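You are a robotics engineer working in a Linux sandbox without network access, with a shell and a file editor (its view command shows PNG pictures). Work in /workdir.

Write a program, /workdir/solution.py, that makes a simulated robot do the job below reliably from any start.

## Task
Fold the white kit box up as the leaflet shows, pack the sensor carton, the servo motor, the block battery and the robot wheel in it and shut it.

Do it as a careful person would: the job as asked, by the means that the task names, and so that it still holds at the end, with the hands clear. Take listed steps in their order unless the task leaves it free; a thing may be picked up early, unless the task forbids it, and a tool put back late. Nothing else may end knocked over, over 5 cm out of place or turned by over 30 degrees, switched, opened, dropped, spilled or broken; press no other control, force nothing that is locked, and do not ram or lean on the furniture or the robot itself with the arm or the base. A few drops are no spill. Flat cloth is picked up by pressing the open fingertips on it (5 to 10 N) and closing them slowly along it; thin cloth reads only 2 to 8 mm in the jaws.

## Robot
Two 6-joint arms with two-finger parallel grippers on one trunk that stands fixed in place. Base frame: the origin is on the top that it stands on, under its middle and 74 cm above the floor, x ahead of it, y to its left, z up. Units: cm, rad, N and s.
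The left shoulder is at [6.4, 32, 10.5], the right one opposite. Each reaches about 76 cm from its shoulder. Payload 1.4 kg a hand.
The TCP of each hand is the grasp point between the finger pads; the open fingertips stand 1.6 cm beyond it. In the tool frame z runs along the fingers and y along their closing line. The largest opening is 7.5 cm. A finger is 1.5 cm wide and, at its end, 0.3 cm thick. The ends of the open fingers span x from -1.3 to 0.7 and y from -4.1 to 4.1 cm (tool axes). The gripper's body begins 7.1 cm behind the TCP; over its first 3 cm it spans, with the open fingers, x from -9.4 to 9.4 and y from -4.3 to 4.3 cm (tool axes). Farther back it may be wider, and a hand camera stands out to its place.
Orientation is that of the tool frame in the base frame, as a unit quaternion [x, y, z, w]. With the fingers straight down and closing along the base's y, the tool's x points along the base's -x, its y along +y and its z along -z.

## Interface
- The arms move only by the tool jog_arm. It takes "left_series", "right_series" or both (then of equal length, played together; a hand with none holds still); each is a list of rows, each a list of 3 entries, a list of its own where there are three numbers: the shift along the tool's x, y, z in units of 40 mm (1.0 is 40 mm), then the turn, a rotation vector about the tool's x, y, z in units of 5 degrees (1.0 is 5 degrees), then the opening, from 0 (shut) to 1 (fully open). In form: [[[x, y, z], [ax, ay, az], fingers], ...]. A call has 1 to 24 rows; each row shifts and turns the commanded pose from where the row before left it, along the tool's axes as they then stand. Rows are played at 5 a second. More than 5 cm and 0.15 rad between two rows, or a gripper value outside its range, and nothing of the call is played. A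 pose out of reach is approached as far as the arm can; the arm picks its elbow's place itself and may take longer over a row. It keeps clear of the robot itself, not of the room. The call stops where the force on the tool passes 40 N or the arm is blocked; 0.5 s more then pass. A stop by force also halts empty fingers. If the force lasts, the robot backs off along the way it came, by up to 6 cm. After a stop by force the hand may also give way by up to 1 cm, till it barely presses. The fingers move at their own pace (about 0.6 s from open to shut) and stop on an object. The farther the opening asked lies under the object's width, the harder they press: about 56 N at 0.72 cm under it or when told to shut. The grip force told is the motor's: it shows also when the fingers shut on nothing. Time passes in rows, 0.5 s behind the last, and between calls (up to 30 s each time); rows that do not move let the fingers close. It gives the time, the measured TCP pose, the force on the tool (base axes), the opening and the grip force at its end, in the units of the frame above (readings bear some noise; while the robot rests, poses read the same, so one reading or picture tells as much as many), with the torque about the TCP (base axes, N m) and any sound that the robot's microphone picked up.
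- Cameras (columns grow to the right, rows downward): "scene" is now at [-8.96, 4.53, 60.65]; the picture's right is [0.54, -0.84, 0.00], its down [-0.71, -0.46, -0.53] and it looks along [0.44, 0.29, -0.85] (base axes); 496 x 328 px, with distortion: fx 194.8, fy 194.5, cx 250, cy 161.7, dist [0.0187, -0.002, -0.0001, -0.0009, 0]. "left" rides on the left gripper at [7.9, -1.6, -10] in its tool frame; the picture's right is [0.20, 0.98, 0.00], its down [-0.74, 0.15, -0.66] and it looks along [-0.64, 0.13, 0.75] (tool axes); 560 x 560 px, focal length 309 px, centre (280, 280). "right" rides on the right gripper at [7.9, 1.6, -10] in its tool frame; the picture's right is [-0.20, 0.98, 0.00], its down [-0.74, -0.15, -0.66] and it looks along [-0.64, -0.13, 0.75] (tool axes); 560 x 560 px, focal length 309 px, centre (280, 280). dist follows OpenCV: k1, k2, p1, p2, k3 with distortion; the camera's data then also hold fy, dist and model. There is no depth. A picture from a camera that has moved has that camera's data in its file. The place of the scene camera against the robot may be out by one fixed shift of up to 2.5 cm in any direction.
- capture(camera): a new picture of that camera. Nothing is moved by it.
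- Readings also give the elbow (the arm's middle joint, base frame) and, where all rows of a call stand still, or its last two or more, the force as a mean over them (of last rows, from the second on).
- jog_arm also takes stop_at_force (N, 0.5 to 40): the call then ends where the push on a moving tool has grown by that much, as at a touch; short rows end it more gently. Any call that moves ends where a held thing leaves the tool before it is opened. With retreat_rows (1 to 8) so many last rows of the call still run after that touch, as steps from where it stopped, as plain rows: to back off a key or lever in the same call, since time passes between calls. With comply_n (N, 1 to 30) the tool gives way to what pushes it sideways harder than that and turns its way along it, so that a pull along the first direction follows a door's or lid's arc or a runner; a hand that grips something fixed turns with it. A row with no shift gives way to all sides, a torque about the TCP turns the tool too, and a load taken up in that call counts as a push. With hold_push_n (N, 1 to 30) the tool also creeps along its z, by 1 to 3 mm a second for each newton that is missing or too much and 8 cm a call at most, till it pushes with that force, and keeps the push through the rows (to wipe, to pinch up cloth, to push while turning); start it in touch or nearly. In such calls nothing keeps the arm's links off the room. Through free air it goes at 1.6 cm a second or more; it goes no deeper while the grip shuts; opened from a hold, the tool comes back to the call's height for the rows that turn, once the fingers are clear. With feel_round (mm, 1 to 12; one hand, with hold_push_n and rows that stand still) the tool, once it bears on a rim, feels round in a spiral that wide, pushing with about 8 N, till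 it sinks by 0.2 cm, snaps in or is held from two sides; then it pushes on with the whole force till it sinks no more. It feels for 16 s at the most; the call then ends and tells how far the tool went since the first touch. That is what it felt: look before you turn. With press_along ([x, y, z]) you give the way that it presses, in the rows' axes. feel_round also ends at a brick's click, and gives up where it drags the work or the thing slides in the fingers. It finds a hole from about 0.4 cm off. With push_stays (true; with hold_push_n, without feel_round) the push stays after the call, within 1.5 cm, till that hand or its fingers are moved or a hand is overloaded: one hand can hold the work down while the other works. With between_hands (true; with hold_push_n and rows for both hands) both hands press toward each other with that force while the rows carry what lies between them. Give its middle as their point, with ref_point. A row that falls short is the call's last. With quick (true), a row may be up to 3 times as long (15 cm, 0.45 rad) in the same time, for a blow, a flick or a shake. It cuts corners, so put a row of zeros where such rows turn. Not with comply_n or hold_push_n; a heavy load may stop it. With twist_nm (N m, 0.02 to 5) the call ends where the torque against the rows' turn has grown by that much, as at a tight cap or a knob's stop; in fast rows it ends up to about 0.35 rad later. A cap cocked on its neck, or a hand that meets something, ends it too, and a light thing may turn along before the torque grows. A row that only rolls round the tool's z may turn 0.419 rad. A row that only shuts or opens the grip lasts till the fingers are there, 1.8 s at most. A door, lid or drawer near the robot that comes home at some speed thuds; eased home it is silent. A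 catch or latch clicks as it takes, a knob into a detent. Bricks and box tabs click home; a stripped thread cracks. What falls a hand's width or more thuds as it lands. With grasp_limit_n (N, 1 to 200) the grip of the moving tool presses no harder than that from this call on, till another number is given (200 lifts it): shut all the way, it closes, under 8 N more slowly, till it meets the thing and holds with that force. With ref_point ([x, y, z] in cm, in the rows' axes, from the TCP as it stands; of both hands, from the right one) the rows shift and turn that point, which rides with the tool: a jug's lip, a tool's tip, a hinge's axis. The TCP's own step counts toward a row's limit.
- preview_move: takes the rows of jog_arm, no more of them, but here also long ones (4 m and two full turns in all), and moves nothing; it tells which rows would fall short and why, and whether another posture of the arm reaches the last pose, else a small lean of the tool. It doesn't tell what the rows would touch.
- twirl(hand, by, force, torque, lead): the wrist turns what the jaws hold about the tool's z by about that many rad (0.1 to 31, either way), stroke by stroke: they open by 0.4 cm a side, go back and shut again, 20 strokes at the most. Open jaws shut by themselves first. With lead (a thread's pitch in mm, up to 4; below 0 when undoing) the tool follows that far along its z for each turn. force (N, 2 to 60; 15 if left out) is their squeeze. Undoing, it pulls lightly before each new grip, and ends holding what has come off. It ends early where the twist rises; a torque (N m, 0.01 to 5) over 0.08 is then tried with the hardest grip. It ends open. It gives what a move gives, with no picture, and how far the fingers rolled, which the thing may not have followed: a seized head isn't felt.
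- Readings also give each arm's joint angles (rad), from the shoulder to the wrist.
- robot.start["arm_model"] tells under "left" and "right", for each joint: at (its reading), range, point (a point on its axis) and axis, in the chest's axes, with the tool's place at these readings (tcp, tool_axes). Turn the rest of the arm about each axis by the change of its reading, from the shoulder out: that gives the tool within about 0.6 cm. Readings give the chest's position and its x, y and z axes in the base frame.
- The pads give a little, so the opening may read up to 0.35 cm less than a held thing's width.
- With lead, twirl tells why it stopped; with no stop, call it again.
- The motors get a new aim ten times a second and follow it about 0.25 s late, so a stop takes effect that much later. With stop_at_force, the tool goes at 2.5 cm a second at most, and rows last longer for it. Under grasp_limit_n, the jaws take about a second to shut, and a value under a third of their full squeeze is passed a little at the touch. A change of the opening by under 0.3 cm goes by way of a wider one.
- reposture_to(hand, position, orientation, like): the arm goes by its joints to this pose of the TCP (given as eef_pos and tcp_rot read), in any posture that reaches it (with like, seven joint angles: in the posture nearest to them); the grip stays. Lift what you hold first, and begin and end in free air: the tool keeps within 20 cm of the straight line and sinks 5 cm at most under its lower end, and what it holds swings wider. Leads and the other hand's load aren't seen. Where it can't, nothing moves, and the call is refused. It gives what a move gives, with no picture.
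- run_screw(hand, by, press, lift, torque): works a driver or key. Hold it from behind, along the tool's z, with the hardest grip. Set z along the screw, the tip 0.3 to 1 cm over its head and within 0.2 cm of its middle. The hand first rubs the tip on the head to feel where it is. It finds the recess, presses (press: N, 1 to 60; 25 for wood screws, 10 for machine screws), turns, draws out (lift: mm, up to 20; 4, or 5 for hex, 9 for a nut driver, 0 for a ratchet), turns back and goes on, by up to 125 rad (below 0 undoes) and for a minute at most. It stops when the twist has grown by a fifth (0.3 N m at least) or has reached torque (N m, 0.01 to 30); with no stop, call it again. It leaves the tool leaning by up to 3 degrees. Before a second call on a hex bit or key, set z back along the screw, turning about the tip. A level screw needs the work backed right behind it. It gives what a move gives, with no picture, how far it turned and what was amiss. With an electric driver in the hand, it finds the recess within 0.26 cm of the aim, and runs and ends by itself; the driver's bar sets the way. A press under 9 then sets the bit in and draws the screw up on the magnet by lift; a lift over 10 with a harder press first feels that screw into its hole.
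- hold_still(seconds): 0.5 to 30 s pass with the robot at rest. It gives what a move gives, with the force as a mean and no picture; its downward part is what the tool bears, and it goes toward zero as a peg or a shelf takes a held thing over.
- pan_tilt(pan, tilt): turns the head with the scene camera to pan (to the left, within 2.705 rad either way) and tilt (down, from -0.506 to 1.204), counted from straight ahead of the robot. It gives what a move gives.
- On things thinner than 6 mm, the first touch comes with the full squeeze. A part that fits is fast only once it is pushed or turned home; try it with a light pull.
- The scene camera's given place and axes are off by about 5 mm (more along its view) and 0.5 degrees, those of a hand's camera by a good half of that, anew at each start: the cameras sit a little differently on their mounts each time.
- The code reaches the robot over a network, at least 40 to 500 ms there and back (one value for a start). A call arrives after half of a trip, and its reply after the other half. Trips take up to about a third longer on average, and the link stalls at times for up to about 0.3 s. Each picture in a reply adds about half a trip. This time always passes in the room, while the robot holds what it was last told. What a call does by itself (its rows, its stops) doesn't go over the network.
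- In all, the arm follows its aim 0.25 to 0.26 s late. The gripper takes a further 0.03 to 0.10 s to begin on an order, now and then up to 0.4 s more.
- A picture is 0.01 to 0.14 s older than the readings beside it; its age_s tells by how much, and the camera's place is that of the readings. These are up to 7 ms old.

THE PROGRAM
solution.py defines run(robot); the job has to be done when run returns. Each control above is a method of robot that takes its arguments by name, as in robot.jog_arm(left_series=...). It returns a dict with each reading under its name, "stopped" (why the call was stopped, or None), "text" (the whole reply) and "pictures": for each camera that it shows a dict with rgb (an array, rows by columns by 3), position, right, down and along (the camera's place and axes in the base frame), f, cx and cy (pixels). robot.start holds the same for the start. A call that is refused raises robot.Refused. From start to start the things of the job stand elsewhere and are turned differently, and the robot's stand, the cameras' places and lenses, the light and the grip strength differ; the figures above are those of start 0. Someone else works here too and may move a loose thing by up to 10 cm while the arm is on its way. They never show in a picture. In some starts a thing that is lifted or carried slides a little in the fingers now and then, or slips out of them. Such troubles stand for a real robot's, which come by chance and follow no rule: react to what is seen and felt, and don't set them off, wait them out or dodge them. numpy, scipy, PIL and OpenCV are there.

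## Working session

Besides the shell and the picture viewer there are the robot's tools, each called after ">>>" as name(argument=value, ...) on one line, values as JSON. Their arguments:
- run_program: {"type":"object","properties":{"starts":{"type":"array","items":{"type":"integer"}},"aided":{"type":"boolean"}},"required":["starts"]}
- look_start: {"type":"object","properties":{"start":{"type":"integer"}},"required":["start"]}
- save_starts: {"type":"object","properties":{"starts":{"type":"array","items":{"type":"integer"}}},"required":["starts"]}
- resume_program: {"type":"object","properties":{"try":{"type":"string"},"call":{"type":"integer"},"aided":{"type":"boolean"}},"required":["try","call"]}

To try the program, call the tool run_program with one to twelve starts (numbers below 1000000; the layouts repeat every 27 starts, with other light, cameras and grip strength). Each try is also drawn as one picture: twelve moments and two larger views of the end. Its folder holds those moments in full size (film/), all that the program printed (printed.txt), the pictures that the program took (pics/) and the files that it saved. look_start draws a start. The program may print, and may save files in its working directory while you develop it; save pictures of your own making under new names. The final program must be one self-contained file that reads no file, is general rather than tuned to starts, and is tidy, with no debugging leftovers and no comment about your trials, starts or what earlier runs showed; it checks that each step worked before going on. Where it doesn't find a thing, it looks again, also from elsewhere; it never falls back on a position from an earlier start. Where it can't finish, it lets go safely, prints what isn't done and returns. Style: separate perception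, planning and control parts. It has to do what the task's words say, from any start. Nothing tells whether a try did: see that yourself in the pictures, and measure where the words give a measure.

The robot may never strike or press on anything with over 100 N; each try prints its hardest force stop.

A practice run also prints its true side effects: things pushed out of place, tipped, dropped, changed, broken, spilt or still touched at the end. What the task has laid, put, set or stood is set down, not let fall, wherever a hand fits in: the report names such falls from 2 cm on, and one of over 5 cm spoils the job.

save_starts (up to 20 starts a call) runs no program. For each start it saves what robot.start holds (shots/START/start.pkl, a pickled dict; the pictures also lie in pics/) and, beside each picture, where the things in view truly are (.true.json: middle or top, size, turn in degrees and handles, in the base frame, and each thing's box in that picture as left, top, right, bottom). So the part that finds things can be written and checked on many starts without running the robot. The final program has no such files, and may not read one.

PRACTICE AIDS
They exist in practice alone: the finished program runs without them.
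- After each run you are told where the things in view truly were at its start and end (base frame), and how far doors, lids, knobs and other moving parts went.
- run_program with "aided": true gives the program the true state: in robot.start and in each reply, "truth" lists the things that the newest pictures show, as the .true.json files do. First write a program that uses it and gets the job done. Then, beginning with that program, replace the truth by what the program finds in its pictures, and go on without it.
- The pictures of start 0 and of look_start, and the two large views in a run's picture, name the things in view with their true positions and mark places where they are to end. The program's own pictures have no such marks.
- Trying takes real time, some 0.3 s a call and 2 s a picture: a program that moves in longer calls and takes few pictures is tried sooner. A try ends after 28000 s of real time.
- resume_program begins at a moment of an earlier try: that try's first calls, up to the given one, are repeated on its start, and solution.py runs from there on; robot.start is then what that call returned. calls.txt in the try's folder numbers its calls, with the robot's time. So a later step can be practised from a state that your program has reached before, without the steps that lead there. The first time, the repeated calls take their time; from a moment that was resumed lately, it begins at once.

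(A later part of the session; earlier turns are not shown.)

```bash
cd /workdir; tools/o.sh 045 55 1491 9999 | head -40; echo ...; echo "### 57"; tools/o.sh 045 57 1380 9999 | head -30; echo "### 65";  tools/o.sh 045 65 1380 9999 | head -80
```

```text
see servo motor [23.59 53.1 ] -33 0.56 t1491 box [26.6, 2.4] -178.0
see block battery [15.53 57.11] 341 0.92 t1491 
see robot wheel [19.57 64.78] 9 0.88 t1491 
see sensor carton [27.33 61.08] -23 0.97 t1516 
see servo motor [23.43 53.22] 329 0.97 t1516 
== pack sensor carton t1516 
see sensor carton [27.43 61.12] -23 0.97 t1520 
ready t1528 [1.2 l 90 0 90] 
taken t1531 [58.8 -1.5 0.8] F[0 -0 -2.] w5.25 
down t1546 [1.8 -3.1 0.4] F[1 -1 -4.] w5.25 box [26.6, 2.4] -178.0
== pack servo motor t1549 box [26.6, 2.4] -178.0
see servo motor [23.58 53.49] 328 0.97 t1554 
ready t1562 [0.5 l 90 -30 90] 
taken t1565 [51 2.3 0.7] F[2 -1 -4.] w4.03 
BLOCKED the servo motor is not between the fingers t1565 
see servo motor [23.69 53.23] -33 0.95 t1578 
== pack servo motor t1578 
see servo motor [23.83 53.05] 326 0.41 t1582 
see servo motor [23.73 53.11] -32 0.94 t1584 
== pack servo motor t1584 
see servo motor [23.84 53.01] 322 0.38 t1588 
see servo motor [23.83 53.15] 328 0.95 t1591 
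== pack servo motor t1591 
see servo motor [23.8 52.97] 324 0.40 t1594 
see servo motor [23.88 53.11] 328 0.95 t1597 
== pack servo motor t1597 
see servo motor [23.76 53 ] -36 0.38 t1600 
see servo motor [23.8 53.15] 328 0.93 t1603 
== pack servo motor t1603 
see servo motor [23.76 52.94] -36 0.39 t1606 
see servo motor [23.73 53.08] 328 0.95 t1609 
== pack servo motor t1609 
see servo motor [23.84 53 ] 325 0.39 t1613 
see servo motor [23.77 53.08] 328 0.95 t1616 
== pack servo motor t1616 
see servo motor [23.84 53.05] 324 0.41 t1620 
see servo motor [23.84 53.15] -32 0.93 t1623 
== pack servo motor t1623 
see servo motor [23.8 52.97] 324 0.40 t1626 
see servo motor [23.77 53.07] -32 0.95 t1629 
...
### 57
BLOCKED no free way for the left arm t1393 box [14.0, -7.0] -119.0
== move back wall t1412 
goal [28 -14 70.01] 1.8 7 t1412 
ready t1441 [1.1 r S- 1 -15] 
slid t1454 [-10.4 -1.4 13.9] F[0 -1 6.] box [28.9, -14.1] 160.0 t0 est [27.6 -14.3 430.6]
== LidLift back wall t1454 
ready t1477 [1.1 r -1 -25 -55] hold [2 5.] lean 30 box [28.9, -14.2] 160.0
bent t1481 [-12.5 -7.3 9.9] F[2 1 5.] w0.29 BW=49 LID=3
left t1487 [-15.2 -3.2 12.5] F[0 1 3.] BW=16 LID=-1 box [29.0, -14.2] 160.0
== LidSwing back wall t1487 
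ready t1514 [1.0 r 135 0 30 0] hold [2 5.] lean 15 box [29.0, -14.1] 160.0
bent t1520 [-5.2 -0.1 11.7] F[2 -1 -1.] BW=91 LID=14 box [29.1, -14.1] 161.0
held t1527 [-5.1 -0.1 11.7] F[2 -1 -1.] box [29.1, -14.0] 161.0
left t1530 [-21.9 0.1 12.1] F[-3 -0 4.] BW=46 LID=1
BLOCKED no free way for the right arm t1530 
BLOCKED no free way for the right arm t1545 box [29.1, -14.0] 161.0
BLOCKED no free way for the right arm t1551 
BLOCKED no free way for the right arm t1557 
BLOCKED no free way for the right arm t1566 
BLOCKED no free way for the right arm t1572 
BLOCKED no free way for the right arm t1577 
BLOCKED no free way for the right arm t1584 
BLOCKED no free way for the right arm t1589 
BLOCKED no free way for the right arm t1596 
BLOCKED no free way for the right arm t1602 
BLOCKED no free way for the right arm t1608 
BLOCKED no free way for the right arm t1614 
BLOCKED no free way for the right arm t1620 
BLOCKED no free way for the right arm t1625 
BLOCKED no free way for the right arm t1631 
### 65
ready t1380 [1.5 l S+ -1 0] box [16.3, 15.2] -140.0
slid t1390 [-2.2 6.4 12 ] F[1 2 9.] box [26.8, 1.8] 179.0 t0 est [26.2 1.7 89.5]
== LidSwing back wall t1390 
ready t1414 [1.6 r 135 0 42 0] hold [2 5.] lean 15 box [26.8, 1.8] 179.0
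bent t1420 [-5 -0.2 11.4] F[0 1 -1.] BW=91 LID=15 box [26.9, 1.8] 179.0
held t1427 [-5 -0.2 11.4] F[0 1 -0.] box [26.9, 1.8] 180.0
left t1436 [-10.5 6.5 16.6] F[-1 -1 -1.] BW=46 LID=4
see sensor carton [14.17 -60.96] 5 0.90 t1447 box [26.9, 1.8] 180.0
see servo motor [13.8 -51.98] 178 0.53 t1447 
see block battery [22.86 -51.76] 187 0.88 t1447 
see robot wheel [23 -60.35] -3 0.85 t1447 
see sensor carton [14.23 -60.93] 5 0.97 t1464 
see servo motor [14.02 -51.85] 172 0.89 t1464 
see servo motor [13.93 -52.04] 177 0.94 t1467 
== pack sensor carton t1467 
see sensor carton [14.38 -61.22] 185 0.98 t1472 
ready t1478 [0.5 r 270 -15 90] 
taken t1481 [-63.1 11.6 0.7] F[-0 -0 -2.] w5.28 
down t1497 [2.2 -3.2 0.3] F[-1 -0 -3.] w5.27 
== pack servo motor t1499 
see servo motor [14.19 -52.23] 178 0.96 t1507 
ready t1514 [1.0 r 90 0 270] 
taken t1516 [-54 11.8 0.5] F[-0 1 -1.] w5.34 
down t1532 [-2.6 -3.2 0.3] F[-1 -0 -3.] w5.34 box [26.9, 1.8] 180.0
== pack block battery t1535 box [26.9, 1.8] 180.0
see block battery [24.96 -51.54] 9 0.83 t1540 
ready t1547 [0.8 r 180 0 90] 
taken t1549 [-53.7 0.9 0.5] F[-0 1 -1.] w2.63 
down t1564 [2.4 3.1 0.2] F[-1 -0 -3.] w2.61 
== pack robot wheel t1568 box [26.9, 1.8] -180.0
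see robot wheel [23.43 -59.78] 60 0.88 t1575 
ready t1582 [1.3 r 0 0 330] 
taken t1585 [-61.9 2.5 0.6] F[0 1 -1.] w4.65 
down t1599 [-2.3 3.1 0.2] F[-1 -0 -3.] w4.65 
see sensor carton [29.23 3.65] 1 0.97 t1607 
see servo motor [30.08 -1.05] 0 0.90 t1607 
see block battery [20.86 4.19] 176 0.95 t1607 
see robot wheel [22.93 -0.5 ] 83 0.90 t1607 
== pack block battery t1607 
see block battery [21.27 4.32] 178 0.80 t1612 
ready t1619 [0.8 l 180 0 90] BW=44 box [26.9, 1.9] 179.0
taken t1622 [2.8 5 0.1] F[0 -0 3.] w2.55 box [26.8, 2.5] 177.0
down t1635 [2.8 3.3 0.1] F[-1 0 -1.] w2.55 
see sensor carton [29.19 4.42] -2 0.97 t1640 BW=42 box [26.7, 2.7] 177.0
see servo motor [29.8 -0.31] -2 0.94 t1640 
see block battery [22.58 5.58] 175 0.94 t1640 
see robot wheel [22.89 0.22] -21 0.91 t1640 
see robot wheel [22.5 0.31] -20 0.91 t1661 
== move lid t1661 
goal [28 2 50.] 0.9 6 t1661 
ready t1689 [1.5 l S+ -1 0] box [26.7, 2.7] 177.0
slid t1699 [2 6.7 13 ] F[1 2 11.] box [28.8, 1.7] 140.0 t0 est [28.2 1.8 50.1]
== LidShut lid t1699 
ready t1726 [1.2 r 0 -4 30 0] hold [4.2 8.15] lean 43 S+=92 fe+=-71 box [29.1, 1.1] 137.0
bent t1740 [-0.6 -5.3 9.1] F[1 -1 -2.] BW=86 LID=12 be+=-41 box [31.7, 6.1] 150.0
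alone t1748 [-0.6 -5.4 9 ] F[1 -1 -2.] BW=83 LID=9 be+=-39 box [33.8, 6.3] 144.0
lowered t1750 [2.2 -4.7 4.2] F[1 -1 -2.] BW=87 be+=-43 box [34.6, 9.2] 148.0
pressed t1752 [-0.2 -4.7 1.2] F[-0 -0 -2.] BW=83 be+=-38 box [34.7, 9.3] 148.0
 look r False 26 0.32 WT90~1(82) BW90~3(46) LID88~8(4) be+87~1(-34) fe+96~1(-71)
 look r False 60 0.01 WT90~1(82) BW90~3(40) LID88~8(3) be+87~1(-34) fe+96~1(-71)
refind [19.28 19.72 102.25] 0.41 t1764 BW=40 LID=3 be+=-34 box [41.7, 17.7] 162.0
refind [19.13 19.83 104.2 ] 0.41 t1778 
 look r None 13 0.17 WT90~1(82) BW90~3(40) LID88~8(3) be+87~1(-34) fe+96~1(-71)
refind [2.79 12.76 88.8 ] 0.43 t1788 
refind [2.9 12.58 87.35] 0.45 t1798 
 look l False 63 0.03 BW90~3(40) LID88~8(3) be+87~1(-34) fe+96~1(-71)
refind [2.81 12.66 88.29] 0.50 t1810 
refind [2.85 12.79 89.13] 0.49 t1824 
 look l False 57 0.04 WT90~1(82) IW90~1(97) BW90~3(40) LID88~8(3) be+87~1(-34) fe+96~1(-71)
refind [2.88 12.66 88.85] 0.50 t1834 
refind [2.7 12.56 88.44] 0.51 t1846 
Not done: shut the lid (the box does not show as it should).
end t1846 est [2.7 12.6 88.4]
```

```bash
cd /workdir; ls -l --time-style=full-iso runs/045_*/out.txt | awk '{print $7,$9}' | cut -c1-8,19-; tools/o.sh 045 75 560 9999 | head -40; tools/o.sh 045 79 0 9999 "^bent|^ready" | head -40
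```

```text
07:04:11 runs/045_start54/out.txt
07:29:50 runs/045_start55/out.txt
07:30:26 runs/045_start57/out.txt
06:43:41 runs/045_start61/out.txt
06:56:58 runs/045_start64/out.txt
07:31:00 runs/045_start65/out.txt
06:52:05 runs/045_start67/out.txt
06:55:22 runs/045_start69/out.txt
06:56:02 runs/045_start73/out.txt
07:00:59 runs/045_start74/out.txt
07:04:20 runs/045_start75/out.txt
06:54:15 runs/045_start79/out.txt
slid t567 [0.4 3.3 10.2] F[0 -0 2.] S+=84 box [31.2, -2.6] 110.0 t0 est [29.7 -2.2 20 ]
== EarFold ('front ear', -1) t567 
ready t586 [2.2 r 0 [-10 15.]] hold [-9 0.] lean 15 
bent t591 [1.8 -7.6 0.8] F[0 -1 1.] S-=69 fe-=172
left t598 [7.4 -13.3 16.7] F[0 -1 1.] 
== Square ('side', 1) t598 
ready t616 [1.5 l S+ 1 0] fe-=90
left t628 [-1 7.8 12.8] F[0 -0 0.] S+=84
== Square ('side', -1) t628 
ready t642 [1.5 r S- 1 0] 
left t654 [-4 -6.6 14.4] F[0 1 -0.] S-=82
== FrontRoll front wall t654 
ready t676 [0.8 l -1 0 20 30] hold [-4 0.] lean 42 box [31.3, -2.5] 110.0
bent t685 [5.4 0.4 2.6] F[1 -3 -8.] w2.78 FW=89 WT=27 IW=112 S-=84
shut t688 [6.3 0.3 2.6] F[0 -2 -2.] w0.81 FW=91 WT=54 IW=124 S-=87 S+=87
top t706 [5.4 -4 5.7] F[0 1 -1.] WT=57 IW=122 box [31.3, -2.7] 109.0 t1
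eased t711 [6.3 -0.1 2.4] F[0 -0 0.] w0.84 WT=72 IW=108 box [31.3, -2.7] 109.0
 ! heard click, click
eased t715 [6.3 -0 2.4] F[-0 0 0.] w0.88 WT=84 IW=96 S-=89 S+=89
 look l False 161 0.57 WT90~3(83) IW90~3(96) S-82~1(89) S+84~1(89)
 look l False 182 0.58 WT90~3(83) IW90~3(96) S-82~1(89) S+84~1(89)
refind [14.48 -8.35 21.06] 0.46 t735 box [31.2, -2.7] 109.0
refind [14.43 -8.32 21.43] 0.45 t751 
 look l False 152 0.11 WT90~3(83) S-82~1(89) S+84~1(89)
refind [6.87 -8.39 37.83] 0.42 t762 
refind [14.75 -8.49 20.97] 0.48 t777 
 look r False 125 0.25 WT90~3(83) IW90~3(96) S-82~1(89) S+84~1(89)
refind [15.12 -8.47 22.01] 0.49 t789 
refind [14.69 -8.15 20 ] 0.47 t806 
 look r False 185 0.42 WT90~3(83) IW90~3(96) S-82~1(89)
refind [14.59 -8.39 21.36] 0.47 t817 
refind [14.8 -8.39 20.85] 0.47 t832 
Not done: fold the box up, pack the parts, shut the lid (the box does not show as it should).
end t832 est [14.8 -8.4 20.9]
room [40 40 70 54.] box [17.3 -18.51 315.4 ] 0.64 tray [38.65 7.82] 0.89 leaflet [-27.21 2.72] 0.46 t0 
== EdgeLift ('side', 1) t82 box [16.9, -19.2] 44.0
lifted t100 [-4.1 8.5 0.9] F[-1 -5 -17.] w5.14 [-3.9 6.2 -0.2] [-4.2 10.8 2 ] g0 box [17.1, -19.0] 45.0
left t104 [-6.3 11 11.4] F[-0 -0 -0.] box [16.9, -19.2] 45.0
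== EdgeLift ('side', 1) t104 
lifted t123 [3.7 8.7 1 ] F[2 -6 -18.] w5.44 [3.8 11.2 2.1] [3.6 6.3 -0.1] g10 S+=35 box [16.8, -19.2] 43.0
left t128 [7.3 9.7 13 ] F[1 -1 1.] S+=12 box [16.6, -19.3] 43.0
== Overbend ('side', 1) t128 
held t175 [1.6 5.9 1.8] F[2 -7 -11.] fe+=-24 S+=145 be+=-24 box [16.5, -19.4] 43.0
left t180 [-9 14 5.8] F[-1 2 2.] fe+=-11 S+=86 be+=-11
== move ('side', -1) t180 
goal [22 -16 120.01] 3.2 16 t180 
slid t224 [1.7 7.7 13.6] F[0 -0 2.] S+=84 be+=-22 box [22.4, -21.2] 125.0 t0 est [21.9 -20.9 394.9]
slid t244 [5.8 6.2 9.9] F[1 1 3.] be+=-67 box [23.3, -20.7] 142.0 t0 est [23 -20.1 413 ]
slid t262 [1.8 6.9 11.3] F[1 0 2.] S+=86 be+=-60 box [24.6, -21.4] 167.0 t0 est [24.3 -21.2 438.2]
BLOCKED the hands do not reach it t262 
== move ('side', -1) t266 
goal [22 -16 120.01] 3.2 16 t266 
BLOCKED the hands do not reach it t266 
== move ('side', -1) t288 
goal [22 -16 120.01] 3.2 16 t288 
BLOCKED the hands do not reach it t288 
== move ('side', -1) t310 
goal [22 -16 120.01] 3.2 16 t310 
BLOCKED the hands do not reach it t310 
== move ('side', -1) t332 
goal [22 -16 120.01] 3.2 16 t332 
BLOCKED the hands do not reach it t332 
== move ('side', -1) t353 
goal [22 -16 120.01] 3.2 16 t353 
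BLOCKED the hands do not reach it t353 
Not done: fold the box up, pack the parts, shut the lid (the side is out of reach).
end t378 est [24.3 -21.2 437.9]
```

```bash
cd /workdir && wc -l src/*.py dev/harness.py && cat src/a_geometry.py
```

```text
   234 src/a_geometry.py
   458 src/b_track.py
   231 src/b_zscene.py
   201 src/c_plan.py
   541 src/c_shapes.py
   255 src/c_zplanner.py
   136 src/d_control.py
   654 src/e_job.py
     4 src/f_run.py
    96 dev/harness.py
  2810 total
"""Folds the kit box, packs the four parts into it and shuts it.

Lengths are in cm, angles of hinges in degrees, other angles in rad. The box frame has u toward the
front wall, v to the left of that and z up, with its origin on the table under the middle of the bottom.
"""
import collections
import contextlib
import copy
import functools
import itertools
import re

import cv2
import numpy as np
from scipy.ndimage import map_coordinates
from scipy.sparse import coo_matrix
from scipy.sparse.csgraph import dijkstra
from scipy.spatial import ConvexHull
from scipy.spatial.transform import Rotation

# ======================================================================================================
# Models: the arms, the hands and the box
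# ======================================================================================================

HANDS = ('left', 'right')
SIDE = {'left': 1, 'right': -1}
OTHER = {'left': 'right', 'right': 'left'}
X, Y, Z = np.eye(3)


def unit(v):
    v = np.asarray(v, float)
    return v / (np.linalg.norm(v, axis=-1, keepdims=True) + 1e-12)


def level(degrees):
    return np.array([np.cos(np.radians(degrees)), np.sin(np.radians(degrees)), 0])


def skew(v):
    return np.array([[0, -v[2], v[1]], [v[2], 0, -v[0]], [-v[1], v[0], 0]])


def turn(axis, angle):
    """Rotation matrices about a unit axis, for one angle or an array of them."""
    k, a = skew(axis), np.asarray(angle, float)[..., None, None]
    return np.eye(3) + np.sin(a) * k + (1 - np.cos(a)) * (k @ k)


def from_rotvec(w):
    return cv2.Rodrigues(np.array(w, float))[0]


def to_rotvec(R):
    return Rotation.from_matrix(R).as_rotvec()


def frame(fingers, closing):
    """The tool's axes for these directions of the fingers and of their closing line."""
    z = unit(fingers)
    y = unit(np.asarray(closing, float) - z * (z @ closing))
    return np.array([skew(y) @ z, y, z]).T


JOINT_MIN = np.array([-2.583, -1.536, 0.035, -1.536, 0.035, -2.059])
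JOINT_MAX = np.array([3.019, 2.059, 3.054, 1.536, 3.107, 2.059])
JOINT_STIFFNESS = np.array([80, 80, 80, 10.5, 10.5, 10.5])
JOINT_LAG = np.radians([0.28, 0.55, 0.5, 0.52, 0.52, 0.4])
PARKED = np.array([-0.1, -0.1, 1.6, 1.2, 1.57, 0])
UPPER_ARM, FOREARM, WRIST = 26.4, np.array([24.5, 0, 6.0]), 7.4
WRIST_TO_TCP = np.array([4.4, 0, 16.63])
FLANGE = turn(Y, np.pi / 2)
MAST = np.linspace((0, 0, 0), (-16, 0, 52), 30), np.r_[4.5, 4.5, [2.0] * 28]  # centres and radii of balls
FULL_OPENING = 7.5
JAW_STEP = 0.33  # the least change of the opening that the jaws make directly
TIP_Z = 1.6
CAMERA_PLACE = {hand: np.array([7.9, -1.6 * s, -10]) for hand, s in SIDE.items()}
CAMERA_AXES = {hand: Rotation.from_matrix(np.array([[0.2 * s, 0.98, 0], [-0.74, 0.15 * s, -0.66], [-0.64, 0.13 * s, 0.75]]).T).as_matrix()
               for hand, s in SIDE.items()}


def shoulder(hand):
    return np.array([6.0, 30.0 * SIDE[hand], 10.5])


def arm_chain(hand, q):
    """Points on the six joint axes, these axes, and the TCP's position and axes."""
    s, q = -SIDE[hand], np.moveaxis(np.asarray(q, float), -1, 0)
    base = turn(Z, s * q[0])
    upper = base @ turn(Y, q[1])
    fore = upper @ turn(Y, q[2] - np.pi / 2)
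    link = fore @ turn(Y, q[3])
    wrist = link @ turn(Z, -s * (q[4] - np.pi / 2))
    R = wrist @ turn(X, s * q[5]) @ FLANGE
    points = [shoulder(hand) + 0 * base[..., 0], shoulder(hand) + 2 * base[..., 0]]
    points.append(points[-1] + UPPER_ARM * upper[..., 2])
    points.append(points[-1] + fore @ FOREARM)
    points += [points[-1] + WRIST * link[..., 0]] * 2
    axes = [s * base[..., 2], base[..., 1], base[..., 1], base[..., 1], -s * link[..., 2], s * wrist[..., 0]]
    return points, axes, points[-1] + R @ WRIST_TO_TCP, R


def forward(hand, q):
    return arm_chain(hand, q)[2:]


def inverse(hand, p, R):
    """Joint angles for TCP poses, and their margin to the nearest limit (negative: out of reach)."""
    s = -SIDE[hand]
    w = p - R @ WRIST_TO_TCP - shoulder(hand)
    azimuth = np.arctan2(w[..., 1], w[..., 0])
    M = turn(Z, -azimuth) @ R @ FLANGE.T
    yaw = np.arcsin(np.clip(M[..., 1, 0], -1, 1))
    pitch = (np.arctan2(-M[..., 2, 0], M[..., 0, 0]) + np.pi / 2) % (2 * np.pi) - np.pi / 2
    N = turn(Z, -yaw) @ turn(Y, -pitch) @ M
    out = np.hypot(w[..., 0], w[..., 1]) - 2 - WRIST * np.cos(pitch)
    up = w[..., 2] + WRIST * np.sin(pitch)
    span, fore = np.hypot(out, up), np.linalg.norm(FOREARM)
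    bend = np.arccos(np.clip((span ** 2 - UPPER_ARM ** 2 - fore ** 2) / (2 * UPPER_ARM * fore), -1, 1))
    lift = np.arctan2(out, up) - np.arctan2(fore * np.sin(bend), UPPER_ARM + fore * np.cos(bend))
    elbow = bend + np.arctan2(FOREARM[2], FOREARM[0])
    q = np.stack([s * azimuth, lift, elbow, pitch - lift - elbow + np.pi / 2, np.pi / 2 - s * yaw,
                  s * np.arctan2(N[..., 2, 1], N[..., 1, 1])], -1)
    margin = np.minimum(np.minimum(q - JOINT_MIN, JOINT_MAX - q).min(-1), (UPPER_ARM + fore - span) / 8)
    return q, margin


def jacobian(hand, q, at):
    """Motion (rows: shift, turn) of the tool at the place `at` for each joint (columns)."""
    points, axes, _, _ = arm_chain(hand, q)
    return np.array([np.r_[np.cross(a, at - p), a] for p, a in zip(points, axes)]).T


def within_limits(hand, q):
    """Joint angles inside their ranges that keep the fingertips where these angles have them."""
    low, high = JOINT_MIN + 0.02, JOINT_MAX - 0.02
    if ((q >= low) & (q <= high)).all():
        return q
    p, R = forward(hand, q)
    target = p + R @ fingertip(0, 0)
    for _ in range(6):
        q = np.clip(q, low, high)
        p, R = forward(hand, q)
        J = jacobian(hand, q, target)[:3] * ((q > low) & (q < high))
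        q = q + J.T @ np.linalg.solve(J @ J.T + 4 * np.eye(3), target - p - R @ fingertip(0, 0))
    return np.clip(q, low, high)


def fingertip(finger, opening):
    """The end of a finger (+1 or -1; 0 for the point between them) in the tool frame."""
    return np.array([0.1, finger * opening / 2, TIP_Z])


# Cross-sections of a finger from its tip back: z, x of the back edge, and its thickness.
FINGER_SECTIONS = ((1.6, -0.5, 0.22), (-1.45, -3.8, 0.62), (-3.3, -6.3, 1.45), (-4.4, -9.2, 1.9), (-7.1, -9.4, 2.7))
FINGER_FRONT = 0.7


class Panel:
    """A rigid piece of the blank: its outline lying flat, its hinge and the edges that are cut."""

    def __init__(self, parent, pivot, axis, outline, cuts):
        self.parent, self.outline = parent, np.array(outline, float)
        self.pivot, self.axis = np.array([*pivot, CARD / 2]), np.array([*axis, 0.0])
        ends = np.roll(self.outline, -1, 0)
        normals = unit((ends - self.outline) @ [[0, -1], [1, 0]])
        self.normals = normals * np.sign(((self.outline - self.outline.mean(0)) * normals).sum(1))[:, None]
        self.cuts = [(self.outline[i], ends[i], self.normals[i]) for i in cuts]


CARD = 0.3
HALF_WIDTH, HALF_LENGTH, WALL = 8.15, 6.66, 4.69


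def blank_panels():
    def both(half):
        return half + [(u, -v) for u, v in half[::-1]]

    panels = {
        'bottom': Panel(None, (0, 0), (0, 0), both([(6.66, 8.15), (-6.66, 8.15)]), ()),
        'front wall': Panel('bottom', (6.66, 0), (0, -1), both([(11.35, 8.27), (7.2, 8.27), (6.66, 8.15)]), (0, 4)),
        'wall top': Panel('front wall', (11.35, 0), (0, -1), both([(12.03, 7.85), (11.35, 7.88)]), ()),
        'inner wall': Panel('wall top', (12.03, 0), (0, -1), both([(16.4, 7.55), (12.03, 7.85)]), (0, 2)),
        'back wall': Panel('bottom', (-6.66, 0), (0, 1), both([(-6.66, 8.14), (-11.38, 8.14)]), (0, 2)),
        'lid': Panel('back wall', (-11.38, 0), (0, 1), both([(-11.38, 7.72), (-23.63, 7.72)]), ()),
        'flap': Panel('lid', (-23.63, 0), (0, 1), both([(-23.63, 7.17), (-27.48, 6.08)]), (0, 1, 2)),
    }
    panels['inner wall'].cuts.append((np.array([16.4, -2.75]), np.array([16.4, 2.75]), X[:2]))
    for s in (1, -1):
        m = np.array([1, s])
        panels['side', s] = Panel('bottom', m * (0, 8.15), (s, 0),
                                  m * [(6.33, 8.15), (6.33, 12.84), (-6.33, 12.84), (-6.33, 8.15)], (1,))
        panels['front ear', s] = Panel(('side', s), m * (6.33, 10), (0, -1), m * [
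            (6.33, 8.47), (12.24, 8.47), (12.24, 11.62), (10.25, 12.64), (6.33, 12.64)], range(4))
        panels['back ear', s] = Panel(('side', s), m * (-6.33, 10), (0, 1), m * [
            (-6.33, 8.48), (-11.78, 8.48), (-11.78, 11.62), (-9.78, 12.65), (-6.33, 12.65)], range(4))
        panels['wing', s] = Panel('lid', m * (-17, 7.72), (s, 0), m * [
            (-12.1, 7.72), (-12.2, 8.45), (-12.75, 9.25), (-13.6, 10.0), (-14.8, 10.8), (-16.35, 11.55),
            (-21.45, 11.53), (-22.85, 7.72)], range(7))
        panels['inner wall'].cuts.append((m * (16.72, 2.9), m * (16.72, 6.05), X[:2]))
        panels['bottom'].cuts += [(m * (5.76, 2.58), m * (5.76, 6.32), X[:2]), (m * (6.24, 2.58), m * (6.24, 6.32), -X[:2])]
    return panels


PANELS = blank_panels()
HINGES = [name for name in PANELS if name != 'bottom']
WALLS = ('side', 1), ('side', -1)
FRONT_PARTS = 'front wall', 'wall top', 'inner wall'
FRONT_EARS, BACK_EARS = ((('front ear', 1), ('front ear', -1)), (('back ear', 1), ('back ear', -1)))
LID_EDGES = ('wing', 1), ('wing', -1), 'flap'
LID_PARTS = 'back wall', 'lid', *LID_EDGES

# The parts to pack: their length, width and height, and their place in the box. The wheel is round.
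PARTS = {'sensor carton': ((5.4, 3.6, 1.8), (2.0, -3.2)), 'servo motor': ((5.4, 4.1, 2.0), (-2.8, -3.2)),
         'block battery': ((4.6, 2.6, 1.7), (2.3, 3.2)), 'robot wheel': ((4.8, 4.8, 1.8), (-2.5, 3.2))}


@functools.lru_cache(maxsize=4096)
def bent(name, angle):
    panel = PANELS[name]
    R = turn(panel.axis, np.radians(angle))
    return R, panel.pivot - R @ panel.pivot


def placement(name, angles):
    """The rotation and the shift that take a panel from the flat blank to its place in the box frame."""
    if name == 'bottom':
        return np.eye(3), np.zeros(3)
    (R, t), (S, u) = placement(PANELS[name].parent, angles), bent(name, float(angles.get(name, 0)))
    return R @ S, t + R @ u


def fold(angles):
    return {name: placement(name, angles) for name in PANELS}
```

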